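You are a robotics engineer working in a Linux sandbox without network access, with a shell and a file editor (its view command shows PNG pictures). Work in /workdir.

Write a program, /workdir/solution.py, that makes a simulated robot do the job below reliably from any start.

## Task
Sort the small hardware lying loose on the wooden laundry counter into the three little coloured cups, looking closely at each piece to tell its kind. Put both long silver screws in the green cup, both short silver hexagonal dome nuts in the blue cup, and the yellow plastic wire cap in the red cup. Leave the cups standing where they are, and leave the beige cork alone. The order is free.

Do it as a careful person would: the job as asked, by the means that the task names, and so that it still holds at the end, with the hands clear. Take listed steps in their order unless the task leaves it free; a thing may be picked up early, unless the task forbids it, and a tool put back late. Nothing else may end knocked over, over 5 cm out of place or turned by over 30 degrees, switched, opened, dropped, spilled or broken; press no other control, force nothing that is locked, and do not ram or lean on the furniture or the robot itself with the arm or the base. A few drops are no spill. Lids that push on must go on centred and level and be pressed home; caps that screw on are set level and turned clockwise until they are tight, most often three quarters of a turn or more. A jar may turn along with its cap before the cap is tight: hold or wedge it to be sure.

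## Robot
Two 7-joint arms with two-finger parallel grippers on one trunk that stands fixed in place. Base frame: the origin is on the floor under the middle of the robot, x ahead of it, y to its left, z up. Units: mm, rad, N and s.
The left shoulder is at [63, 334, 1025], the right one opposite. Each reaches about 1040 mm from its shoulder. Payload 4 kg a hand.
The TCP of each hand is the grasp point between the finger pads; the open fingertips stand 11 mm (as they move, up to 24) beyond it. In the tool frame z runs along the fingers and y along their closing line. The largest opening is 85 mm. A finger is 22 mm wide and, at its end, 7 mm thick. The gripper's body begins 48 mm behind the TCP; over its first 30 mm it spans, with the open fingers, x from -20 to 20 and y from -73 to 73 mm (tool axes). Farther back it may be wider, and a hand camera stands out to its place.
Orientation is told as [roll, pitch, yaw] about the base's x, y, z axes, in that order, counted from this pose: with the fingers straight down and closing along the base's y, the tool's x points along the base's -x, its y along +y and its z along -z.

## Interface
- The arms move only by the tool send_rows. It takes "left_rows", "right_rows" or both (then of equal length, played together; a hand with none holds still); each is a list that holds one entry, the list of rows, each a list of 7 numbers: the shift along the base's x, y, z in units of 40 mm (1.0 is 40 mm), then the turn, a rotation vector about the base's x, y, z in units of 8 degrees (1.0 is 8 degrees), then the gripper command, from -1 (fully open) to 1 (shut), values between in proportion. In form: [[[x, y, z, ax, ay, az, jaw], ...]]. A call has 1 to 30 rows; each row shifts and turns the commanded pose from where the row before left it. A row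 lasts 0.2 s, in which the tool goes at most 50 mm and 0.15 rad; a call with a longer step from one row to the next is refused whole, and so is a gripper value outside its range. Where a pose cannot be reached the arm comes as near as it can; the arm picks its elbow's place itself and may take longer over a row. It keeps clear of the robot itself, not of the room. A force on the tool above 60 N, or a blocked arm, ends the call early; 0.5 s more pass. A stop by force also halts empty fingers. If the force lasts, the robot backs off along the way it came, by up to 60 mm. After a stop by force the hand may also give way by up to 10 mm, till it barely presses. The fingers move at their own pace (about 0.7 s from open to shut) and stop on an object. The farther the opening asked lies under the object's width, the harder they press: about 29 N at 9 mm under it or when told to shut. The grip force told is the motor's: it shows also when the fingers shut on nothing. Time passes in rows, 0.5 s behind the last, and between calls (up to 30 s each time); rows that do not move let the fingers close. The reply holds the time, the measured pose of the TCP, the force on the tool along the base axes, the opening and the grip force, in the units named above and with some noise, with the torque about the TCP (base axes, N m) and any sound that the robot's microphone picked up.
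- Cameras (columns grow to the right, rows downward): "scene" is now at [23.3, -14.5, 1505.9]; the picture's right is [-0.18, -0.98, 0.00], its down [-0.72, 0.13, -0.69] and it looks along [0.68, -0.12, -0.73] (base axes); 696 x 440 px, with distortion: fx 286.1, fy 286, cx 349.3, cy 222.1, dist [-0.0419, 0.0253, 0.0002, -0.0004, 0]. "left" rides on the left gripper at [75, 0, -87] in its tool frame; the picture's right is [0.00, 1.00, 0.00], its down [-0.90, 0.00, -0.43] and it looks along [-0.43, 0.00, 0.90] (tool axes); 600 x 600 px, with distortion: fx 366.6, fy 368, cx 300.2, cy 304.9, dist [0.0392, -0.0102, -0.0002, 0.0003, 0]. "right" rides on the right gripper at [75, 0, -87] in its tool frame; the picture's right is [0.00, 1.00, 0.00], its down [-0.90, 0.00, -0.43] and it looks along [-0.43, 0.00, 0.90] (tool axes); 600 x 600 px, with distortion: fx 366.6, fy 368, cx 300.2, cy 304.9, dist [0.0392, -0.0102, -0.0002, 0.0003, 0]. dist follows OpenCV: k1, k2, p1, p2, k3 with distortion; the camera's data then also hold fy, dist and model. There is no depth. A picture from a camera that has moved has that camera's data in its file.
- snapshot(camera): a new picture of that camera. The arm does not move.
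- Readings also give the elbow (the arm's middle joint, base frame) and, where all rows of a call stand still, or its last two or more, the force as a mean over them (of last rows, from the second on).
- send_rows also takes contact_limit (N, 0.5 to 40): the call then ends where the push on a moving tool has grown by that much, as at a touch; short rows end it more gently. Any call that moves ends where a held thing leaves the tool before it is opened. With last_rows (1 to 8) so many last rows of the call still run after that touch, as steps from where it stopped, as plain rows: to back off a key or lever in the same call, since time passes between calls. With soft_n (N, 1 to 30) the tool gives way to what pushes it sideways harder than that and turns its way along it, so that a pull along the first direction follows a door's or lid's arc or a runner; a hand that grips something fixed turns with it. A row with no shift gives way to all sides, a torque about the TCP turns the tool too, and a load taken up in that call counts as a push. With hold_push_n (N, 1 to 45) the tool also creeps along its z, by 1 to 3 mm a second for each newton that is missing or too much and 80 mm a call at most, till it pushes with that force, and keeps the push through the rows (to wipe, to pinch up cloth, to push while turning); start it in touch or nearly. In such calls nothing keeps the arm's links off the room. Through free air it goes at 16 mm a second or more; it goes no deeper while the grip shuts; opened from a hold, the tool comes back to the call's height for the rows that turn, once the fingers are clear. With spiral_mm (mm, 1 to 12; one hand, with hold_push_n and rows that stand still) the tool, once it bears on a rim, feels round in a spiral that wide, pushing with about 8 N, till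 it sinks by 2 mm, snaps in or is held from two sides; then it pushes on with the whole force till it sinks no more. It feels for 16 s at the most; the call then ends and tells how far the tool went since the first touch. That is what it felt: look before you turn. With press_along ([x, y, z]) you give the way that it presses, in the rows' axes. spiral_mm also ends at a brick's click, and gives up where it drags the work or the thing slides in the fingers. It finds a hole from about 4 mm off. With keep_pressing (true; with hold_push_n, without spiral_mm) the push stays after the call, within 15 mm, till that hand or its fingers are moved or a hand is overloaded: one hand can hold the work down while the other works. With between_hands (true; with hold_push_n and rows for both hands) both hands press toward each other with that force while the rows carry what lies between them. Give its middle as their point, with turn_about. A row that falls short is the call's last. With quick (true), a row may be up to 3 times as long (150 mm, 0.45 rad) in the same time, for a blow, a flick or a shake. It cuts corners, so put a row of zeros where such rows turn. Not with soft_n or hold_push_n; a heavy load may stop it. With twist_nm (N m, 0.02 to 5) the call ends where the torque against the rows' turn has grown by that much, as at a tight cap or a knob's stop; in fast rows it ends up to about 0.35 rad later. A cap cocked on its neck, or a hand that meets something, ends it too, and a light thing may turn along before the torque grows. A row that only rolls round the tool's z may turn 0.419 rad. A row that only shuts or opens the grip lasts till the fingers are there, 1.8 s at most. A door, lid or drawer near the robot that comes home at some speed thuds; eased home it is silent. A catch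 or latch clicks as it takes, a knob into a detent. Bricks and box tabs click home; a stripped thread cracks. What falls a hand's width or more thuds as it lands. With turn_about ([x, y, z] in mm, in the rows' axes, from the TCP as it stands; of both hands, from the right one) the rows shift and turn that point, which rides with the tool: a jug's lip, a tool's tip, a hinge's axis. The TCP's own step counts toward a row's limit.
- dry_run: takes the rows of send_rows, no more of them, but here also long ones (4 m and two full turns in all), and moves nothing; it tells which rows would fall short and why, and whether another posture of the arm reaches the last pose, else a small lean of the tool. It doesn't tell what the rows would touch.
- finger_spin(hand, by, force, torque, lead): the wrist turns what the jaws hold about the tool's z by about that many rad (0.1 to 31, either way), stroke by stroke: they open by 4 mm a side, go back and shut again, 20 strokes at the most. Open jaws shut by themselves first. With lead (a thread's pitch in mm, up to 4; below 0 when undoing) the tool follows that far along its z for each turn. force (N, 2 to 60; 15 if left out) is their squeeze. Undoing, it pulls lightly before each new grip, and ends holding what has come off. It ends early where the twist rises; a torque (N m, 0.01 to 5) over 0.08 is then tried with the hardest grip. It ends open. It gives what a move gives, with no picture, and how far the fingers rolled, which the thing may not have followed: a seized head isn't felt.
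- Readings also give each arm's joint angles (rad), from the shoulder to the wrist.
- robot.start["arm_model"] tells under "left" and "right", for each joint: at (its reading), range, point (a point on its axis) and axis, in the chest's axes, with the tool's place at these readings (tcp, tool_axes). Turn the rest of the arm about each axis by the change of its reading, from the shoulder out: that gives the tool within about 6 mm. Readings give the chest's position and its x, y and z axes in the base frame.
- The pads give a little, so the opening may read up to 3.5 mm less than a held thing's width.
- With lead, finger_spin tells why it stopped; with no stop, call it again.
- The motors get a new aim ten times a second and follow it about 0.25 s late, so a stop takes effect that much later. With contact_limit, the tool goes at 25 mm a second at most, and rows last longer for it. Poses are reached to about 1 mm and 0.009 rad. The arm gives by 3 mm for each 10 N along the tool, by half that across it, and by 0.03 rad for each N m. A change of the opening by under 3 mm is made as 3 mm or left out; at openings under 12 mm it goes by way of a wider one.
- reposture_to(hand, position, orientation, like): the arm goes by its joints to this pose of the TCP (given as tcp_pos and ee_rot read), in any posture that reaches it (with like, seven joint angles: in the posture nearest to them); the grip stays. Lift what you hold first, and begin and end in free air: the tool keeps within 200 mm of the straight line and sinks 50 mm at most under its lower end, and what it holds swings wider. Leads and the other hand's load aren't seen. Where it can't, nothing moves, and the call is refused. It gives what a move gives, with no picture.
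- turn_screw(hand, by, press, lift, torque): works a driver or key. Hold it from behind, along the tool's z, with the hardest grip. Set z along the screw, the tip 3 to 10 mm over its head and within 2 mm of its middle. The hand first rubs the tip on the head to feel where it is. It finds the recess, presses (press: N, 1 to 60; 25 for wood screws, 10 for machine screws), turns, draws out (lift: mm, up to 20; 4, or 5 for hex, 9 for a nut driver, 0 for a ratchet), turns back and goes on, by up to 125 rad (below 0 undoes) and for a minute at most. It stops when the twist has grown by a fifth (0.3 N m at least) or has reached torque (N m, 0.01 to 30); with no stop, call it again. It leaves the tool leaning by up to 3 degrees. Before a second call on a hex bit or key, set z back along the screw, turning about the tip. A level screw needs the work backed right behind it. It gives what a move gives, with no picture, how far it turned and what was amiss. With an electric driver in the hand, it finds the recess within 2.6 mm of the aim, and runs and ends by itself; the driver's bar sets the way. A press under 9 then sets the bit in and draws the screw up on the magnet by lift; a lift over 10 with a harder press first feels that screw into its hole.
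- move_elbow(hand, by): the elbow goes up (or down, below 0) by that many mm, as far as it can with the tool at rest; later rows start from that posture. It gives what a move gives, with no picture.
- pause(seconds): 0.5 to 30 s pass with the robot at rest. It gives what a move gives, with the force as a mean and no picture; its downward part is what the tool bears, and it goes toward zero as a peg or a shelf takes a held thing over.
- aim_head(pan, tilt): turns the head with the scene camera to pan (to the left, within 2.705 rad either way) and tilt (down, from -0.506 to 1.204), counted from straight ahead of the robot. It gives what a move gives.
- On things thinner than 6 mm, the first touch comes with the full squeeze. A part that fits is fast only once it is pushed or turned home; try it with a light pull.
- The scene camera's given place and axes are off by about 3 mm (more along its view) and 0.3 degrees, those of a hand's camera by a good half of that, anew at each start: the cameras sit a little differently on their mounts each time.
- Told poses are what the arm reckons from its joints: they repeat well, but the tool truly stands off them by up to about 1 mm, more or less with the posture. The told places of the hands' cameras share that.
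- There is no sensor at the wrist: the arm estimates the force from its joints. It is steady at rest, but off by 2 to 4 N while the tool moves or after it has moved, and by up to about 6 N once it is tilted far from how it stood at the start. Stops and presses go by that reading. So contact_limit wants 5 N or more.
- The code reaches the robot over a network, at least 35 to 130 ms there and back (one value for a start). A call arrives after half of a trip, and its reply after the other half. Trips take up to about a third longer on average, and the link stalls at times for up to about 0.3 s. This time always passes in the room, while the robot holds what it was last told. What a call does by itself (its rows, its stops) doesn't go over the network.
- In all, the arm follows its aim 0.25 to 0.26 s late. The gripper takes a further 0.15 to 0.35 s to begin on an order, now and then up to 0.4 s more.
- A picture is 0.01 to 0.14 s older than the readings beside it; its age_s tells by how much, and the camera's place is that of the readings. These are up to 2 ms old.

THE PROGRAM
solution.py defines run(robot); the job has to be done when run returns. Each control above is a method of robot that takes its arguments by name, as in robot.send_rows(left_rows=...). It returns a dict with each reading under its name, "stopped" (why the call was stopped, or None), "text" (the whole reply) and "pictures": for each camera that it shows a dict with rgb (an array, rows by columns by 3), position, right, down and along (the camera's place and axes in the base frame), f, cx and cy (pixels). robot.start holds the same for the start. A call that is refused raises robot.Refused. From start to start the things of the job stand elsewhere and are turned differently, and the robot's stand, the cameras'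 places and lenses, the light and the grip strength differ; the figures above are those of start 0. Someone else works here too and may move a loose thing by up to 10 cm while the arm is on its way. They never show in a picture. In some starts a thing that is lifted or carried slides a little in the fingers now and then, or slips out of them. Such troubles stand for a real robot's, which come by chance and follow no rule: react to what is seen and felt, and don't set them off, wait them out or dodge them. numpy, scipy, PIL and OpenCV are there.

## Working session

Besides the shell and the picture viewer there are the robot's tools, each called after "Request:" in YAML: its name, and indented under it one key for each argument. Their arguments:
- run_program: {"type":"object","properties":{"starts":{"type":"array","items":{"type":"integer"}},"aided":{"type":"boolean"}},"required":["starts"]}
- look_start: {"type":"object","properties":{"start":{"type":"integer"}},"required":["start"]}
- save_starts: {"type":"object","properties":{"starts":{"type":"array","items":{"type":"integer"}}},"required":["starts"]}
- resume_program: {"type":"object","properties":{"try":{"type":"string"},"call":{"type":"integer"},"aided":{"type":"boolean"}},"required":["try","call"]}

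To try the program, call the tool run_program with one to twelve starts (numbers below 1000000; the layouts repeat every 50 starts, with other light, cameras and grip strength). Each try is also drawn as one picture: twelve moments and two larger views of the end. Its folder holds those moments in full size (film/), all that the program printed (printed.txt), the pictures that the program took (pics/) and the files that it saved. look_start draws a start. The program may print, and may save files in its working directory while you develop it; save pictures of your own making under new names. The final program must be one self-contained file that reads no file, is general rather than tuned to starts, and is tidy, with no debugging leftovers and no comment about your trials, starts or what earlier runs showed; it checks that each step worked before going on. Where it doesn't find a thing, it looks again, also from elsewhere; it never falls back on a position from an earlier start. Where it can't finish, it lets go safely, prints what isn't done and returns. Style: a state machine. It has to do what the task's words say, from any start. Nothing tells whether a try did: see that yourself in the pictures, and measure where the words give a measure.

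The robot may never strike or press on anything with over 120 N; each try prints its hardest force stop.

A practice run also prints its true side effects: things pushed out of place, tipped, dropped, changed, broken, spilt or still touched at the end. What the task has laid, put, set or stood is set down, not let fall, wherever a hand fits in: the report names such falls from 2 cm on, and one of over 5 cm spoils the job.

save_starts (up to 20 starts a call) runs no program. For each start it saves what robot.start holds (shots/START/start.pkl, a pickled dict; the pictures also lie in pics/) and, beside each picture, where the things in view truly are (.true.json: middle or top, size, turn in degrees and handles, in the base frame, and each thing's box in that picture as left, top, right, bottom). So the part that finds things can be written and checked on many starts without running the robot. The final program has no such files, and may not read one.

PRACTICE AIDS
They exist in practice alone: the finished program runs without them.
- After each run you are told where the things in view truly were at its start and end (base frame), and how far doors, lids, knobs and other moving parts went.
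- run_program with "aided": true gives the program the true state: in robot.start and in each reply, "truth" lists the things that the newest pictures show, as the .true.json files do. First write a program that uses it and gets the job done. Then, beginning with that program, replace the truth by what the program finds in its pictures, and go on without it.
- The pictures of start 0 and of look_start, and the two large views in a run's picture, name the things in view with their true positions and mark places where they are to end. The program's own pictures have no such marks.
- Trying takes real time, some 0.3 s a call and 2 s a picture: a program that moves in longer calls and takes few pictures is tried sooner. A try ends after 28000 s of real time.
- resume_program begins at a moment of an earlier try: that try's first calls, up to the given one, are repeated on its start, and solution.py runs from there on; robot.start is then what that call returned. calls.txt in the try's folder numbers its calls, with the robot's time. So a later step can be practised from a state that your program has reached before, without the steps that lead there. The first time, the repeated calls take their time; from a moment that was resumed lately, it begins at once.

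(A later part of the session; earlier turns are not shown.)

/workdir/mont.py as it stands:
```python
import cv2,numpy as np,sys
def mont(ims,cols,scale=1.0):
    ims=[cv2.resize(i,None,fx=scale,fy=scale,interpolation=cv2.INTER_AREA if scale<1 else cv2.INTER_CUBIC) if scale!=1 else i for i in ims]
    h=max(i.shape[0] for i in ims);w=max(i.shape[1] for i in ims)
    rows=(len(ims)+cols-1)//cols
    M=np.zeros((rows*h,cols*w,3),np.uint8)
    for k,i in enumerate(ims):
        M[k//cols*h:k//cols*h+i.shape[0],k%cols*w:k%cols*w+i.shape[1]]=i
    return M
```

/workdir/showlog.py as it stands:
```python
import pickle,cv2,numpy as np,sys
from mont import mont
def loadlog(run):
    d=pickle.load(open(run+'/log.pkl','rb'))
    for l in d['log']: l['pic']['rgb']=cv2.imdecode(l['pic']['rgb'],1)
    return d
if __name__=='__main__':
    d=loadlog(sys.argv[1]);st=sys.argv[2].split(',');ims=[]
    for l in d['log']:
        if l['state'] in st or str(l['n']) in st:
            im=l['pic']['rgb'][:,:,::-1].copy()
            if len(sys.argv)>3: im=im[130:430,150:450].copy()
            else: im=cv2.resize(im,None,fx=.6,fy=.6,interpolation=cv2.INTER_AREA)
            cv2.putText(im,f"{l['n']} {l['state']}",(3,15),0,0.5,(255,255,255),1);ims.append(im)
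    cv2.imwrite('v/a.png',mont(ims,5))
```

Request:
run_program:
  starts: [60,61,62,63,64,66]
  aided: true

```text
start 60: the program ran to its end; ended at 513 s after 318 calls; force stops 1, the hardest at 60 N; side effects: none; picture: runs/027_start60/film.png
truly, at the start (base frame, mm): wood screw middle [730.0, -236.0, 903.0], turned 109.0 degrees; muffin cup middle [491.0, -133.0, 916.0], turned -128.0 degrees; wood screw middle [588.0, -80.0, 903.0], turned 75.0 degrees; cap nut middle [719.0, -271.0, 906.0], turned 164.0 degrees; muffin cup middle [730.0, -106.0, 916.0], turned -164.0 degrees; cap nut middle [586.0, 255.0, 906.0], turned 9.0 degrees; wire cap middle [559.0, 169.0, 911.0], turned -44.0 degrees; muffin cup middle [617.0, 92.0, 916.0], turned -98.0 degrees; cork middle [660.0, 251.0, 915.0], turned 90.0 degrees; tumble dryer start button middle [484.0, 365.0, 760.0], slid to -0.0 (shut 0.0, open 2.0)
truly, at the end (base frame, mm): wood screw middle [492.0, -133.0, 911.0], turned 113.0 degrees; muffin cup middle [491.0, -133.0, 916.0], turned -128.0 degrees; wood screw middle [533.0, -96.0, 904.0], turned -91.0 degrees; cap nut middle [743.0, -103.0, 914.0], turned 153.0 degrees; muffin cup middle [730.0, -106.0, 916.0], turned -164.0 degrees; cap nut middle [729.0, -107.0, 910.0], turned -129.0 degrees; wire cap middle [621.0, 87.0, 909.0], turned -131.0 degrees; muffin cup middle [617.0, 91.0, 916.0], turned -94.0 degrees; shelf pin middle [383.0, -600.0, 1217.0], turned 177.0 degrees; shelf pins drawer middle [349.0, -622.0, 1229.0], slid to 0.0 (shut 0.0, open 100.0); nuts drawer middle [349.0, -622.0, 1162.0], slid to -0.0 (shut 0.0, open 100.0); felt pads drawer middle [349.0, -622.0, 1295.0], slid to 0.0 (shut 0.0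, open 100.0); magnets drawer middle [112.0, -623.0, 1162.0], slid to 0.0 (shut 0.0, open 100.0); empty root soda can middle [560.0, -510.0, 961.0], turned 120.0 degrees; wednesday morning slider middle [272.0, -681.0, 935.0], slid to 0.0 (shut 0.0, open 42.0); empty lime fizz can middle [560.0, -600.0, 961.0], turned 90.0 degrees
truly, parts that move: tumble dryer start button slides from 0 (shut) to 2 (open) mm: -0 at the start, -0 to -0 on the way, -0 at the end; shelf pins drawer slides from 0 (shut) to 100 (open) mm: 0 at the start, 0 to 0 on the way, 0 at the end; nuts drawer slides from 0 (shut) to 100 (open) mm: 0 at the start, 0 to 0 on the way, -0 at the end; felt pads drawer slides from 0 (shut) to 100 (open) mm: 0 at the start, 0 to 0 on the way, 0 at the end; wednesday morning slider slides from 0 (shut) to 42 (open) mm: 0 at the start, 0 to 0 on the way, 0 at the end; left minus contact slides from 0 (shut) to 4 (open) mm: -0 at the start, -0 to -0 on the way, -0 at the end; right minus contact slides from 0 (shut) to 4 (open) mm: -0 at the start, -0 to -0 on the way, -0 at the end; peg drawer slides from 0 (shut) to 450 (open) mm: 0 at the start, 0 to 0 on the way, 0 at the end

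start 61: the program ran to its end; ended at 453 s after 248 calls; force stops 0; side effects: none; picture: runs/027_start61/film.png
truly, at the start (base frame, mm): wood screw middle [469.0, -26.0, 903.0], turned -48.0 degrees; muffin cup middle [839.0, -135.0, 916.0], turned 127.0 degrees; wood screw middle [649.0, 161.0, 903.0], turned 35.0 degrees; cap nut middle [590.0, -220.0, 906.0], turned 103.0 degrees; muffin cup middle [838.0, 8.0, 916.0], turned 145.0 degrees; cap nut middle [488.0, 120.0, 906.0], turned -34.0 degrees; wire cap middle [721.0, -66.0, 911.0], turned -26.0 degrees; muffin cup middle [603.0, 38.0, 916.0], turned -130.0 degrees; empty root soda can middle [560.0, -510.0, 961.0], turned 120.0 degrees; cork middle [660.0, 229.0, 915.0], turned 90.0 degrees; shelf pin middle [383.0, -600.0, 1217.0], turned 177.0 degrees; cap nut middle [315.0, -600.0, 1155.0], turned -177.0 degrees; nuts drawer middle [349.0, -623.0, 1162.0], slid to 0.0 (shut 0.0, open 100.0); felt pad middle [383.0, -600.0, 1283.0], turned 178.0 degrees; shelf pins drawer middle [349.0, -623.0, 1229.0], slid to 0.0 (shut 0.0, open 100.0)
truly, at the end (base frame, mm): wood screw middle [837.0, -133.0, 914.0], turned 130.0 degrees; muffin cup middle [840.0, -136.0, 916.0], turned 130.0 degrees; wood screw middle [848.0, -141.0, 918.0], turned 67.0 degrees; cap nut middle [847.0, 11.0, 910.0], turned 96.0 degrees; muffin cup middle [838.0, 8.0, 916.0], turned 145.0 degrees; cap nut middle [839.0, -5.0, 913.0], turned -8.0 degrees; wire cap middle [604.0, 37.0, 915.0], turned -9.0 degrees; muffin cup middle [603.0, 38.0, 916.0], turned -130.0 degrees; shelf pin middle [315.0, -600.0, 1217.0], turned 176.0 degrees; door bumper middle [264.0, -600.0, 1153.0], turned 177.0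 degrees; felt pad middle [383.0, -600.0, 1283.0], turned 178.0 degrees; shelf pins drawer middle [349.0, -623.0, 1229.0], slid to 0.0 (shut 0.0, open 100.0); felt pad middle [349.0, -618.0, 1283.0], turned 179.0 degrees; nuts drawer middle [349.0, -623.0, 1162.0], slid to 0.0 (shut 0.0, open 100.0); wire caps drawer middle [230.0, -623.0, 1229.0], slid to 0.0 (shut 0.0, open 100.0); felt pads drawer middle [349.0, -623.0, 1295.0], slid to 0.0 (shut 0.0, open 100.0)
truly, parts that move: nuts drawer slides from 0 (shut) to 100 (open) mm: 0 at the start, 0 to 0 on the way, 0 at the end; shelf pins drawer slides from 0 (shut) to 100 (open) mm: 0 at the start, 0 to 0 on the way, 0 at the end; wire caps drawer slides from 0 (shut) to 100 (open) mm: 0 at the start, 0 to 0 on the way, 0 at the end; felt pads drawer slides from 0 (shut) to 100 (open) mm: 0 at the start, 0 to 0 on the way, 0 at the end; left minus contact slides from 0 (shut) to 4 (open) mm: -0 at the start, -0 to -0 on the way, -0 at the end; right minus contact slides from 0 (shut) to 4 (open) mm: -0 at the start, -0 to -0 on the way, -0 at the end; peg drawer slides from 0 (shut) to 450 (open) mm: 0 at the start, 0 to 0 on the way, 0 at the end; iron heat dial turns from 0 (shut) to 270 (open) degrees: 0 at the start, 0 to 0 on the way, 0 at the end

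start 62: the program ran to its end; ended at 293 s after 178 calls; force stops 0; side effects: none; picture: runs/027_start62/film.png
truly, at the start (base frame, mm): wood screw middle [705.0, -450.0, 903.0], turned -45.0 degrees; muffin cup middle [771.0, -298.0, 916.0], turned -44.0 degrees; wood screw middle [626.0, -379.0, 903.0], turned 41.0 degrees; cap nut middle [612.0, -487.0, 906.0], turned -31.0 degrees; muffin cup middle [702.0, -128.0, 916.0], turned 37.0 degrees; cap nut middle [528.0, -132.0, 906.0], turned 42.0 degrees; wire cap middle [466.0, -193.0, 911.0], turned -7.0 degrees; muffin cup middle [639.0, -36.0, 916.0], turned -84.0 degrees; cork middle [610.0, 55.0, 915.0], turned 90.0 degrees; shelf pins drawer middle [299.0, -672.0, 1229.0], slid to 0.0 (shut 0.0, open 100.0); nuts drawer middle [299.0, -672.0, 1162.0], slid to 0.0 (shut 0.0, open 100.0); empty root soda can middle [510.0, -560.0, 961.0], turned 120.0 degrees; empty lime fizz can middle [510.0, -650.0, 961.0], turned 90.0 degrees
truly, at the end (base frame, mm): muffin cup middle [771.0, -298.0, 916.0], turned -44.0 degrees; muffin cup middle [702.0, -128.0, 916.0], turned 37.0 degrees; cap nut middle [698.0, -129.0, 910.0], turned 55.0 degrees; wire cap middle [641.0, -35.0, 915.0], turned 0.0 degrees; muffin cup middle [639.0, -36.0, 916.0], turned -84.0 degrees; shelf pin middle [333.0, -650.0, 1217.0], turned 177.0 degrees; cap nut middle [265.0, -650.0, 1155.0], turned -177.0 degrees; shelf pins drawer middle [299.0, -672.0, 1229.0], slid to 0.0 (shut 0.0, open 100.0); nuts drawer middle [299.0, -672.0, 1162.0], slid to 0.0 (shut 0.0, open 100.0); felt pads drawer middle [299.0, -672.0, 1295.0], slid to 0.0 (shut 0.0, open 100.0); bumpers drawer middle [180.0, -672.0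, 1162.0], slid to 0.0 (shut 0.0, open 100.0); empty root soda can middle [510.0, -560.0, 961.0], turned 120.0 degrees; empty lime fizz can middle [510.0, -650.0, 961.0], turned 90.0 degrees
truly, parts that move: shelf pins drawer slides from 0 (shut) to 100 (open) mm: 0 at the start, 0 to 0 on the way, 0 at the end; nuts drawer slides from 0 (shut) to 100 (open) mm: 0 at the start, 0 to 0 on the way, 0 at the end; felt pads drawer slides from 0 (shut) to 100 (open) mm: 0 at the start, 0 to 0 on the way, 0 at the end; bumpers drawer slides from 0 (shut) to 100 (open) mm: 0 at the start, 0 to 0 on the way, 0 at the end; left minus contact slides from 0 (shut) to 4 (open) mm: -0 at the start, -0 to -0 on the way, -0 at the end; right minus contact slides from 0 (shut) to 4 (open) mm: -0 at the start, -0 to -0 on the way, -0 at the end; peg drawer slides from 0 (shut) to 450 (open) mm: 0 at the start, 0 to 0 on the way, 0 at the end; iron heat dial turns from 0 (shut) to 270 (open) degrees: 0 at the start, 0 to 0 on the way, 0 at the end

start 63: the program ran to its end; ended at 481 s after 294 calls; force stops 0; side effects: wood screw on the floor; picture: runs/027_start63/film.png
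truly, at the start (base frame, mm): wood screw middle [546.0, -320.0, 903.0], turned 94.0 degrees; muffin cup middle [794.0, -262.0, 916.0], turned -117.0 degrees; wood screw middle [482.0, 78.0, 903.0], turned 3.0 degrees; cap nut middle [752.0, -339.0, 906.0], turned 13.0 degrees; muffin cup middle [717.0, -142.0, 916.0], turned -119.0 degrees; cap nut middle [627.0, 126.0, 906.0], turned -178.0 degrees; wire cap middle [483.0, 163.0, 911.0], turned 147.0 degrees; muffin cup middle [548.0, -30.0, 916.0], turned -85.0 degrees; cork middle [617.0, 180.0, 915.0], turned 90.0 degrees; empty root soda can middle [560.0, -510.0, 961.0], turned 120.0 degrees; cap nut middle [315.0, -600.0, 1155.0], turned -177.0 degrees; felt pad middle [383.0, -600.0, 1283.0], turned 178.0 degrees; nuts drawer middle [349.0, -622.0, 1162.0], slid to 0.0 (shut 0.0, open 100.0); felt pad middle [315.0, -600.0, 1283.0], turned 177.0 degrees; shelf pins drawer middle [349.0, -622.0, 1229.0], slid to 0.0 (shut 0.0, open 100.0); felt pad middle [349.0, -618.0, 1283.0], turned 179.0 degrees
truly, at the end (base frame, mm): muffin cup middle [794.0, -262.0, 916.0], turned -117.0 degrees; wood screw middle [326.0, 51.0, 4.0], turned -153.0 degrees; cap nut middle [730.0, -142.0, 911.0], turned 123.0 degrees; muffin cup middle [717.0, -142.0, 916.0], turned -119.0 degrees; cap nut middle [712.0, -143.0, 910.0], turned 166.0 degrees; wire cap middle [552.0, -27.0, 909.0], turned 121.0 degrees; muffin cup middle [548.0, -30.0, 916.0], turned -84.0 degrees; cap nut middle [315.0, -600.0, 1155.0], turned -177.0 degrees; shelf pin middle [383.0, -600.0, 1217.0], turned 177.0 degrees; felt pad middle [383.0, -600.0, 1283.0], turned 178.0 degrees; shelf pins drawer middle [349.0, -622.0, 1229.0], slid to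 0.0 (shut 0.0, open 100.0); nuts drawer middle [349.0, -622.0, 1162.0], slid to 0.0 (shut 0.0, open 100.0); felt pads drawer middle [349.0, -622.0, 1295.0], slid to 0.0 (shut 0.0, open 100.0); bumpers drawer middle [230.0, -622.0, 1162.0], slid to 0.0 (shut 0.0, open 100.0); screws drawer middle [349.0, -622.0, 1362.0], slid to 0.0 (shut 0.0, open 100.0); magnets drawer middle [112.0, -623.0, 1162.0], slid to 0.0 (shut 0.0, open 100.0)
truly, parts that move: nuts drawer slides from 0 (shut) to 100 (open) mm: 0 at the start, 0 to 0 on the way, 0 at the end; shelf pins drawer slides from 0 (shut) to 100 (open) mm: 0 at the start, 0 to 0 on the way, 0 at the end; felt pads drawer slides from 0 (shut) to 100 (open) mm: 0 at the start, 0 to 0 on the way, 0 at the end; wire caps drawer slides from 0 (shut) to 100 (open) mm: 0 at the start, 0 to 0 on the way, 0 at the end; bumpers drawer slides from 0 (shut) to 100 (open) mm: 0 at the start, 0 to 0 on the way, 0 at the end; screws drawer slides from 0 (shut) to 100 (open) mm: 0 at the start, 0 to 0 on the way, 0 at the end; left minus contact slides from 0 (shut) to 4 (open) mm: -0 at the start, -0 to -0 on the way, -0 at the end; right minus contact slides from 0 (shut) to 4 (open) mm: -0 at the start, -0 to -0 on the way, -0 at the end

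start 64: the program ran to its end; ended at 374 s after 214 calls; force stops 0; side effects: none; picture: runs/027_start64/film.png
truly, at the start (base frame, mm): wood screw middle [563.0, -118.0, 903.0], turned 58.0 degrees; muffin cup middle [644.0, -251.0, 916.0], turned -101.0 degrees; wood screw middle [531.0, 30.0, 903.0], turned -109.0 degrees; cap nut middle [507.0, -372.0, 906.0], turned -94.0 degrees; muffin cup middle [824.0, -199.0, 916.0], turned -132.0 degrees; cap nut middle [749.0, 29.0, 906.0], turned -138.0 degrees; wire cap middle [493.0, -50.0, 911.0], turned -82.0 degrees; muffin cup middle [692.0, -47.0, 916.0], turned 126.0 degrees; empty root soda can middle [560.0, -510.0, 961.0], turned 120.0 degrees; cap nut middle [315.0, -600.0, 1155.0], turned -177.0 degrees; shelf pin middle [383.0, -600.0, 1217.0], turned 177.0 degrees; nuts drawer middle [349.0, -622.0, 1162.0], slid to 0.0 (shut 0.0, open 100.0); cork middle [660.0, 140.0, 915.0], turned 90.0 degrees; felt pad middle [383.0, -600.0, 1283.0], turned 178.0 degrees; shelf pins drawer middle [349.0, -622.0, 1229.0], slid to 0.0 (shut 0.0, open 100.0); bumpers drawer middle [230.0, -622.0, 1162.0], slid to 0.0 (shut 0.0, open 100.0)
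truly, at the end (base frame, mm): muffin cup middle [644.0, -251.0, 916.0], turned -101.0 degrees; wood screw middle [645.0, -247.0, 914.0], turned 44.0 degrees; muffin cup middle [824.0, -199.0, 916.0], turned -132.0 degrees; wire cap middle [696.0, -49.0, 909.0], turned -96.0 degrees; muffin cup middle [692.0, -47.0, 916.0], turned 126.0 degrees; cap nut middle [315.0, -600.0, 1155.0], turned -177.0 degrees; shelf pin middle [383.0, -600.0, 1217.0], turned 177.0 degrees; shelf pins drawer middle [349.0, -622.0, 1229.0], slid to 0.0 (shut 0.0, open 100.0); nuts drawer middle [349.0, -622.0, 1162.0], slid to 0.0 (shut 0.0, open 100.0); felt pads drawer middle [349.0, -622.0, 1295.0], slid to 0.0 (shut 0.0, open 100.0); bumpers drawer middle [230.0, -622.0, 1162.0], slid to 0.0 (shut 0.0, open 100.0); screws drawer middle [349.0, -622.0, 1362.0], slid to 0.0 (shut 0.0, open 100.0); magnets drawer middle [112.0, -623.0, 1162.0], slid to 0.0 (shut 0.0, open 100.0); empty root soda can middle [560.0, -510.0, 961.0], turned 120.0 degrees; tuesday morning slider middle [230.0, -681.0, 967.0], slid to 42.0 (shut 0.0, open 42.0); wednesday morning slider middle [272.0, -681.0, 935.0], slid to 0.0 (shut 0.0, open 42.0)
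truly, parts that move: nuts drawer slides from 0 (shut) to 100 (open) mm: 0 at the start, 0 to 0 on the way, 0 at the end; shelf pins drawer slides from 0 (shut) to 100 (open) mm: 0 at the start, 0 to 0 on the way, 0 at the end; bumpers drawer slides from 0 (shut) to 100 (open) mm: 0 at the start, 0 to 0 on the way, 0 at the end; felt pads drawer slides from 0 (shut) to 100 (open) mm: 0 at the start, 0 to 0 on the way, 0 at the end; wire caps drawer slides from 0 (shut) to 100 (open) mm: 0 at the start, 0 to 0 on the way, 0 at the end; screws drawer slides from 0 (shut) to 100 (open) mm: 0 at the start, 0 to 0 on the way, 0 at the end; left minus contact slides from 0 (shut) to 4 (open) mm: -0 at the start, -0 to -0 on the way, -0 at the end; right minus contact slides from 0 (shut) to 4 (open) mm: -0 at the start, -0 to -0 on the way, -0 at the end

start 66: the program ran to its end; ended at 419 s after 246 calls; force stops 0; side effects: none; picture: runs/027_start66/film.png
truly, at the start (base frame, mm): wood screw middle [476.0, -319.0, 903.0], turned -74.0 degrees; muffin cup middle [813.0, -344.0, 916.0], turned -146.0 degrees; wood screw middle [551.0, -292.0, 903.0], turned 51.0 degrees; cap nut middle [587.0, -255.0, 906.0], turned 95.0 degrees; muffin cup middle [688.0, -211.0, 916.0], turned 152.0 degrees; cap nut middle [474.0, 156.0, 906.0], turned 135.0 degrees; wire cap middle [495.0, 46.0, 911.0], turned 10.0 degrees; muffin cup middle [587.0, -83.0, 916.0], turned -108.0 degrees; empty root soda can middle [560.0, -560.0, 961.0], turned 120.0 degrees; cork middle [607.0, 130.0, 915.0], turned 90.0 degrees
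truly, at the end (base frame, mm): muffin cup middle [813.0, -344.0, 916.0], turned -146.0 degrees; cap nut middle [700.0, -204.0, 913.0], turned 90.0 degrees; muffin cup middle [688.0, -211.0, 916.0], turned 152.0 degrees; cap nut middle [685.0, -212.0, 911.0], turned -78.0 degrees; wire cap middle [593.0, -83.0, 909.0], turned -136.0 degrees; muffin cup middle [587.0, -83.0, 916.0], turned -108.0 degrees; nuts drawer middle [349.0, -672.0, 1162.0], slid to 0.0 (shut 0.0, open 100.0); empty root soda can middle [560.0, -560.0, 961.0], turned 120.0 degrees
truly, parts that move: nuts drawer slides from 0 (shut) to 100 (open) mm: 0 at the start, 0 to 0 on the way, 0 at the end; friday morning slider slides from 0 (shut) to 42 (open) mm: 0 at the start, 0 to 0 on the way, 0 at the end; left minus contact slides from 0 (shut) to 4 (open) mm: -0 at the start, -0 to -0 on the way, -0 at the end; right minus contact slides from 0 (shut) to 4 (open) mm: -0 at the start, -0 to -0 on the way, -0 at the end; peg drawer slides from 0 (shut) to 450 (open) mm: 0 at the start, 0 to 0 on the way, 0 at the end; iron heat dial turns from 0 (shut) to 270 (open) degrees: 0 at the start, 0 to 0 on the way, 0 at the end; tumble dryer start button slides from 0 (shut) to 2 (open) mm: -0 at the start, -0 to -0 on the way, -0 at the end; tumble dryer power button slides from 0 (shut) to 2 (open) mm: -0 at the start, -0 to -0 on the way, -0 at the end
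```

```bash
cd /workdir && python3 chk.py 'runs/027*' | grep -v "injected drop"
```

```text
== 027_start60 falls [16.7, 12.1, 18.2, 13.5] tries 9 search 41 carry 8 setdown 0 norefine 0 areas ['0', '221', '168', '340', '235']
     INJECTED at [537.3, 72.7, 970.1] 5 of 17
     INJECTED at [593.7, 120.1, 968.9] 3 of 7
     INJECTED at [622.9, -13.3, 968.9] 6 of 13
     INJECTED at [491.3, -133.8, 967.3] 5 of 7
     search: stopped in row 4 (right hand): the force on the tool passed its limit at 60 N (the readings are from after the stop); the commanded pose is now the measured one
     search: no camera reaches over [ 558. -559.]
     Not done: 1 of 2 screw(s) not in the green cup
       #255 send t416.7 r [319.3, -509.7, 1055.3] w85.1 stopped in row 4 (right hand): the force on the tool passed its limit at 60 N (the readings are from after the 
     NOT FINISHED
     in cups [[('nut', 13, 14), ('nut', 1, 10)], [('screw', 1, 11)], [('cap', 5, 9)]]
== 027_start61 falls [16.4, 15.4, 12.2, 16.6, 19.2] tries 9 search 3 carry 9 setdown 0 norefine 0 areas ['145', '0', '253', '51', '205', '339']
     INJECTED at [693.4, 88.2, 970.2] 2 of 13
     INJECTED at [743.1, 62.7, 971.0] 9 of 15
     INJECTED at [812.4, 23.6, 971.1] 4 of 7
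     INJECTED at [834.1, 8.3, 970.9] 3 of 5
     in cups [[('screw', 4, 14), ('screw', 9, 18)], [('cap', 1, 15)], [('nut', 9, 10), ('nut', 13, 13)]]
== 027_start62 falls [15.5, 11.5, 10.6, 15.2, 13.9] tries 7 search 0 carry 7 setdown 0 norefine 1 areas ['223', '119', '173', '387', '379']
     INJECTED at [653.4, -362.1, 968.7] 1 of 11
     INJECTED at [684.5, -344.1, 970.7] 3 of 11
     in cups [[('nut', 13, 11), ('nut', 4, 10)], [('cap', 2, 15)], [('screw', 3, 9), ('screw', 5, 13)]]
== 027_start63 falls [15.9, 12.7, 18.2, 13.8] tries 8 search 34 carry 8 setdown 0 norefine 1 areas ['218', '252', '0', '362', '131']
     INJECTED at [515.3, 68.2, 969.4] 3 of 9
     INJECTED at [544.1, -5.6, 968.9] 2 of 5
     INJECTED at [641.3, -296.0, 968.8] 3 of 11
     INJECTED at [789.7, -261.2, 969.9] 7 of 9
     Not done: 1 of 2 screw(s) not in the green cup
     NOT FINISHED
     in cups [[('nut', 13, 11), ('nut', 5, 10)], [('cap', 5, 9)], [('screw', 1, 7)]]
== 027_start64 falls [15.2, 16.5, 10.8, 19.2] tries 8 search 1 carry 8 setdown 0 norefine 0 areas ['236', '0', '251', '121', '192', '343']
     INJECTED at [647.3, -251.9, 969.5] 11 of 13
     INJECTED at [666.6, -47.2, 968.7] 6 of 9
     INJECTED at [685.2, -36.7, 970.9] 5 of 8
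     INJECTED at [689.3, -38.9, 968.3] 8 of 11
     in cups [[('nut', 13, 11), ('nut', 6, 10)], [('cap', 4, 9)], [('screw', 1, 11), ('screw', 4, 14)]]
== 027_start66 falls [13.8, 16.2, 14.8, 17.5, 14.5] tries 9 search 2 carry 9 setdown 0 norefine 0 areas ['0', '130', '0', '211', '421', '310', '264']
     INJECTED at [687.8, -160.7, 966.9] 13 of 17
     INJECTED at [586.6, -83.3, 967.1] 5 of 7
     INJECTED at [635.0, -231.5, 966.6] 1 of 5
     INJECTED at [565.0, -108.8, 968.0] 2 of 7
     in cups [[('nut', 13, 13), ('nut', 3, 11)], [('screw', 7, 11), ('screw', 5, 14)], [('cap', 6, 9)]]
```

```bash
cd /workdir && awk '/#24[5-9] /,/#26[2] /' runs/027_start60/printed.txt | cut -c1-190; grep -n "INJECTED\|STATE RAKE\|STATE GRASP\|rake" runs/027_start60/printed.txt | cut -c1-120; python3 - <<'P'
from showlog import *
d=loadlog('runs/027_start60');print(d['room'])
prev=None
for l in d['log']:
    if l['truth']:
        cur=[(t['centre'],t['tilt']) for t in l['truth'] if t['name'] in('wood screw',) and t['centre'][2]<1000]
        if cur!=prev and len(cur)>=2: print(l['n'],l['state'],cur); prev=cur
P
```

```text
  #245 send t404.4 r [678.1, -105.0, 1068.6] w85.1 F[0.0, 0.2, 0.6] q[0.36, 0.71, -0.08, 0.78, 0.16, 1.42, -0.43] el[318.0, -238.0, 1344.0]  
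   contents Contents(area=338.5, middle=array([3.03471196, 0.64623338]))
STATE INSPECT_PIECE 246 nut[ 558. -559.]
  #247 send t408.3 r [483.0, -593.7, 1067.0] w85.1 F[1.5, -0.4, 1.3] q[-0.25, 0.34, 0.12, 1.45, 0.35, 1.23, 0.26] el[195.0, -370.0, 1421.0]  
STATE CHOOSE 248 nut[ 558. -559.]
STATE SEARCH 248 nut[ 558. -559.]
  #249 send t409.6 r [483.6, -592.2, 1066.8] w85.1 F[1.3, -0.7, 0.6] q[-0.24, 0.34, 0.12, 1.46, 0.36, 1.23, 0.26] el[195.0, -369.0, 1421.0]  
STATE CHOOSE 250 nut[ 558. -559.]
STATE SEARCH 250 nut[ 558. -559.]
  #251 send t411.9 r [607.9, -452.9, 1068.6] w85.1 F[2.0, -1.1, 1.3] q[-0.26, 0.47, -0.02, 1.2, -0.03, 1.29, 0.25] el[242.0, -383.0, 1401.0]  
STATE CHOOSE 252 nut[ 558. -559.]
STATE SEARCH 252 nut[ 558. -559.]
  #253 send t414.4 r [431.4, -462.8, 1067.7] w85.1 F[2.3, 2.0, 1.2] q[-0.35, -0.01, 0.01, 1.86, -0.02, 0.98, 0.37] el[52.0, -333.0, 1446.0]  
STATE CHOOSE 254 nut[ 558. -559.]
STATE SEARCH 254 nut[ 558. -559.]
  #255 send t416.7 r [319.3, -509.7, 1055.3] w85.1 F[0.7, 4.8, -1.5] q[-0.37, -0.42, 0.39, 2.35, -0.25, 0.58, 1.03] el[-101.0, -273.0, 1410.0] stopped in row 4 (right hand): the force on the
search: stopped in row 4 (right hand): the force on the tool passed its limit at 60 N (the readings are from after the stop); the commanded pose is now the measured one
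STATE RECOVER 255 nut[ 558. -559.]
  #256 send t418.8 r [228.2, -376.1, 1064.5] w85.1 F[0.6, 2.6, -0.2] q[-0.61, -0.93, 0.01, 2.42, -0.22, 1.0, 0.74] el[-221.0, -142.0, 1276.0]  
  #257 send t421.2 r [458.5, -280.1, 1193.0] w85.1 F[2.6, 2.6, 0.8] q[-0.6, 0.27, -1.03, 1.21, 0.26, 1.69, -0.36] el[143.0, -397.0, 1432.0]  
  #258 repo t424.5 r [309.5, -350.4, 1214.4] w85.1 F[2.7, 1.5, 0.6] q[-0.16, -0.13, -0.06, 1.43, -0.01, 1.83, 0.1] el[7.0, -327.0, 1442.0]  
STATE CHOOSE 258 nut[ 558. -559.]
STATE SEARCH 258 nut[ 558. -559.]
search: no camera reaches over [ 558. -559.]
STATE RECOVER 258 nut[ 558. -559.]
STATE CHOOSE 258 nut[ 558. -559.]
STATE SEARCH 258 nut[ 558. -559.]
  #259 send t427.6 r [399.4, -467.7, 1068.6] w85.1 F[1.0, 1.7, 0.0] q[-0.32, -0.02, 0.05, 1.83, 0.02, 1.11, 0.36] el[52.0, -333.0, 1446.0]  
STATE CHOOSE 260 nut[ 558. -559.]
STATE SEARCH 260 nut[ 558. -559.]
  #261 send t430.0 r [618.2, -471.1, 1067.3] w85.1 F[1.2, 1.4, 1.5] q[-0.24, 0.46, 0.09, 1.22, -0.12, 1.23, 0.33] el[242.0, -380.0, 1401.0]  
STATE CHOOSE 262 nut[ 558. -559.]
STATE SEARCH 262 nut[ 558. -559.]
  #263 send t432.4 r [788.3, -467.0, 1067.9] w85.1 F[2.5, 2.2, -0.4] q[-0.2, 0.91, 0.09, 0.42, -0.14, 1.48, 0.23] el[385.0, -401.0, 1283.0]  
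STATE CHOOSE 264 nut[ 558. -559.]
STATE SEARCH 264 nut[ 558. -559.]
  #265 send t434.5 r [781.7, -313.4, 1068.1] w85.1 F[0.8, 1.5, 0.4] q[0.06, 0.87, 0.12, 0.5, -0.09, 1.48, 0.0] el[381.0, -318.0, 1297.0]  
STATE CHOOSE 266 nut[ 558. -559.]
STATE SEARCH 266 nut[ 558. -559.]
  #267 send t436.8 r [616.7, -311.7, 1068.0] w85.1 F[2.6, 1.7, 1.1] q[0.09, 0.41, 0.1, 1.3, -0.05, 1.18, 0.01] el[227.0, -320.0, 1411.0]  
STATE CHOOSE 268 nut[ 558. -559.]
STATE SEARCH 268 nut[ 558. -559.]
  #269 send t439.0 r [447.6, -312.9, 1068.2] w85.1 F[2.1, 0.6, -1.1] q[0.13, 0.01, 0.08, 1.81, 0.01, 1.07, -0.05] el[67.0, -335.0, 1446.0]  
STATE CHOOSE 270 nut[ 558. -559.]
STATE SEARCH 270 nut[ 558. -559.]
  #271 send t441.6 r [447.4, -153.3, 1068.0] w85.1 F[-0.1, -0.5, 0.7] q[0.4, 0.13, -0.13, 1.68, 0.16, 1.13, -0.57] el[113.0, -314.0, 1442.0]  
STATE CHOOSE 272 nut[ 558. -559.]
STATE SEARCH 272 nut[ 558. -559.]
  #273 send t444.5 r [616.7, -152.2, 1068.9] w85.1 F[1.8, 0.4, 0.6] q[0.31, 0.5, -0.08, 1.16, 0.14, 1.26, -0.4] el[253.0, -274.0, 1395.0]  
STATE CHOOSE 274 nut[ 558. -559.]
STATE SEARCH 274 nut[ 558. -559.]
  #275 send t446.9 r [793.6, -159.9, 1067.8] w85.1 F[1.4, 1.6, 1.5] q[0.26, 0.89, -0.04, 0.48, 0.14, 1.39, -0.28] el[378.0, -252.0, 1289.0]  
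STATE CHOOSE 276 nut[ 558. -559.]
STATE SEARCH 276 nut[ 558. -559.]
  #277 send t449.1 r [818.0, 4.7, 1063.1] w85.1 F[2.1, 0.5, -0.6] q[0.49, 0.98, 0.02, 0.41, 0.18, 1.18, -0.51] el[371.0, -171.0, 1259.0]  
STATE CHOOSE 278 nut[ 558. -559.]
STATE SEARCH 278 nut[ 558. -559.]
  #279 send t451.9 r [617.9, 6.6, 1068.0] w85.1 F[1.7, 2.6, 1.7] q[0.6, 0.71, -0.01, 0.78, 0.15, 1.45, -0.61] el[290.0, -178.0, 1343.0]  
STATE CHOOSE 280 nut[ 558. -559.]
STATE SEARCH 280 nut[ 558. -559.]
  #281 send t454.4 r [447.5, 6.9, 1069.5] w85.1 F[0.6, 1.3, -0.3] q[0.8, 0.36, -0.03, 1.37, 0.2, 1.24, -0.88] el[166.0, -228.0, 1419.0]  
STATE CHOOSE 282 nut[ 558. -559.]
STATE SEARCH 282 nut[ 558. -559.]
  #283 send t457.3 r [446.9, 175.2, 1068.4] w85.1 F[0.0, 0.4, 0.1] q[0.97, 0.65, -0.05, 0.91, 0.19, 1.37, -1.02] el[208.0, -125.0, 1361.0]  
STATE CHOOSE 284 nut[ 558. -559.]
STATE SEARCH 284 nut[ 558. -559.]
  #285 send t460.2 r [643.7, 176.9, 1066.1] w85.1 F[2.0, 1.3, -1.7] q[0.83, 0.93, 0.03, 0.45, 0.27, 1.35, -0.83] el[291.0, -84.0, 1276.0]  
STATE CHOOSE 286 nut[ 558. -559.]
STATE SEARCH 286 nut[ 558. -559.]
  #287 send t464.7 r [459.0, -279.5, 1192.8] w85.1 F[0.3, 1.6, 0.3] q[0.18, 0.15, 0.06, 1.23, 0.0, 1.67, -0.12] el[123.0, -324.0, 1441.0]  
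  #288 repo t466.1 r [309.9, -349.3, 1213.8] w85.1 F[1.2, 0.0, 0.7] q[-0.08, -0.13, 0.0, 1.44, 0.0, 1.83, 0.08] el[5.0, -331.0, 1442.0]  
  #289 send t469.9 l [788.4, 172.4, 1067.4] w84.7 F[0.4, 0.5, -0.4] q[0.21, 0.96, -0.22, 0.32, 0.28, 1.54, -0.27] el[398.0, 264.0, 1266.0]  
STATE CHOOSE 290 nut[ 558. -559.]
STATE SEARCH 290 nut[ 558. -559.]
  #291 send t472.4 l [669.0, 196.1, 1066.4] w84.7 F[-0.7, -0.5, -0.3] q[0.11, 0.65, -0.3, 0.91, 0.25, 1.41, -0.35] el[313.0, 308.0, 1360.0]  
STATE CHOOSE 292 nut[ 558. -559.]
STATE SEARCH 292 nut[ 558. -559.]
  #293 send t475.4 l [476.0, 196.1, 1069.1] w84.7 F[-0.5, 0.2, -0.2] q[0.11, 0.07, -0.33, 1.8, 0.24, 0.92, -0.55] el[86.0, 333.0, 1445.0]  
STATE CHOOSE 294 nut[ 558. -559.]
STATE SEARCH 294 nut[ 558. -559.]
  #295 send t478.5 l [478.3, -14.8, 1067.2] w84.7 F[-0.7, -0.8, -0.2] q[0.56, 0.4, -0.45, 1.41, 0.54, 1.18, -1.12] el[200.0, 250.0, 1414.0]  
STATE CHOOSE 296 nut[ 558. -559.]
STATE SEARCH 296 nut[ 558. -559.]
  #297 send t481.9 l [667.7, -24.5, 1068.5] w84.7 F[0.0, 1.5, -0.1] q[0.47, 0.95, -0.42, 0.33, 0.4, 1.67, -0.61] el[366.0, 180.0, 1271.0]  
STATE CHOOSE 298 nut[ 558. -559.]
STATE SEARCH 298 nut[ 558. -559.]
  #299 send t484.1 l [540.6, -25.6, 1067.5] w84.7 F[-0.2, 0.1, -0.9] q[0.48, 0.62, -0.46, 0.99, 0.42, 1.43, -0.87] el[279.0, 222.0, 1368.0]  
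STATE CHOOSE 300 nut[ 558. -559.]
STATE SEARCH 300 nut[ 558. -559.]
  #301 send t486.8 l [427.4, -26.2, 1068.8] w84.7 F[0.1, -0.2, -0.8] q[0.58, 0.41, -0.47, 1.34, 0.4, 1.31, -1.09] el[201.0, 245.0, 1412.0]  
STATE CHOOSE 302 nut[ 558. -559.]
STATE SEARCH 302 nut[ 558. -559.]
  #303 send t489.3 l [457.8, 150.2, 1193.9] w84.7 F[0.5, -0.6, -1.5] q[0.13, 0.28, -0.48, 1.1, 0.18, 1.71, -0.55] el[172.0, 322.0, 1430.0]  
  #304 repo t492.5 l [310.3, 399.9, 1213.6] w84.7 F[0.5, 0.2, -0.7] q[-0.32, -0.11, -0.04, 1.42, -0.0, 1.82, 0.28] el[15.0, 321.0, 1443.0]  
  #305 send t495.4 r [426.8, -238.8, 1068.3] w85.1 F[0.2, 0.8, 1.4] q[0.12, 0.01, -0.18, 1.81, 0.08, 1.09, -0.32] el[62.0, -335.0, 1446.0]  
STATE CHOOSE 306 nut[ 558. -559.]
STATE SEARCH 306 nut[ 558. -559.]
  #307 send t497.1 r [541.3, -238.1, 1069.5] w85.1 F[1.4, 0.3, -0.8] q[0.11, 0.3, -0.14, 1.45, 0.1, 1.2, -0.27] el[182.0, -322.0, 1427.0]  
STATE CHOOSE 308 nut[ 558. -559.]
STATE SEARCH 308 nut[ 558. -559.]
  #309 send t500.0 r [747.0, -22.3, 1067.0] w85.1 F[1.7, 1.2, 0.2] q[0.49, 0.96, -0.07, 0.35, 0.26, 1.49, -0.5] el[366.0, -174.0, 1268.0]  
STATE CHOOSE 310 nut[ 558. -559.]
STATE SEARCH 310 nut[ 558. -559.]
  #311 send t502.1 r [590.2, 0.2, 1066.7] w85.1 F[0.7, 2.6, 1.0] q[0.62, 0.53, -0.09, 1.16, 0.32, 1.15, -0.78] el[236.0, -210.0, 1388.0]  
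STATE CHOOSE 312 nut[ 558. -559.]
STATE SEARCH 312 nut[ 558. -559.]
  #313 send t504.7 r [590.9, -212.0, 1068.0] w85.1 F[0.9, 1.6, 0.4] q[0.21, 0.3, -0.09, 1.51, 0.16, 0.96, -0.35] el[181.0, -310.0, 1427.0]  
STATE CHOOSE 314 nut[ 558. -559.]
STATE SEARCH 314 nut[ 558. -559.]
  #315 send t508.0 r [777.5, -212.8, 1067.6] w85.1 F[2.7, 1.5, -0.1] q[0.17, 0.92, -0.06, 0.39, 0.11, 1.54, -0.19] el[390.0, -278.0, 1280.0]  
STATE CHOOSE 316 nut[ 558. -559.]
STATE FINISH 316 nut[ 558. -559.]
  #317 send t511.6 r [458.1, -280.6, 1192.7] w85.1 F[2.7, 1.2, 0.4] q[0.05, 0.15, -0.1, 1.23, 0.03, 1.66, -0.14] el[124.0, -332.0, 1441.0]  
  #318 repo t513.1 r [310.4, -349.9, 1213.6] w85.1 F[1.3, 1.6, 1.5] q[-0.08, -0.13, 0.01, 1.44, 0.0, 1.83, 0.08] el[6.0, -331.0, 1442.0]  
Not done: 1 of 2 screw(s) not in the green cup
END                                                                                                                                                                                           
31:STATE GRASP 31 nut[587. 256.]
40:INJECTED at [537.3, 72.7, 970.1] 5 of 17
59:STATE GRASP 49 cap[559.3 169.5]
68:INJECTED at [593.7, 120.1, 968.9] 3 of 7
90:STATE GRASP 69 nut[499.7 141.7]
99:INJECTED at [622.9, -13.3, 968.9] 6 of 13
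118:STATE GRASP 87 nut[616.9  -0.4]
153:STATE GRASP 111 screw[587.6 -79.8]
162:INJECTED at [491.3, -133.8, 967.3] 5 of 7
168:STATE RAKE 122 screw[534.1 -96.9]
182:STATE GRASP 131 screw[ 729.6 -235.9]
223:STATE GRASP 159 nut[ 721.2 -270.3]
245:STATE RAKE 176 screw[533.5 -95.9]
248:STATE RAKE 178 screw[533.  -95.9]
251:STATE RAKE 180 screw[533.3 -95.9]
254:STATE RAKE 182 screw[533.2 -96.1]
266:STATE RAKE 190 stray[594.9 122.2]
268:   rake left [596.6 120. ] [618.4  90.6] [624.91 149.   900.53  -0.93   0.03  -0.04] [551.  95.] 0.6
296:STATE GRASP 211 cap[552.   75.1]
(array([ 458.35845678, -692.        ]), array([1100.,  296.]))
4 PREPARE [([730.0, -236.0, 903.0], 4), ([588.0, -80.0, 903.0], 4)]
122 RECOVER [([730.0, -236.0, 903.0], 4), ([533.0, -96.0, 904.0], 137)]
143 CARRY [([494.0, -133.0, 948.0], 4), ([533.0, -96.0, 904.0], 137)]
146 RELEASE [([494.0, -133.0, 919.0], 4), ([533.0, -96.0, 904.0], 137)]
149 RELEASE [([492.0, -133.0, 911.0], 12), ([533.0, -96.0, 904.0], 137)]
```

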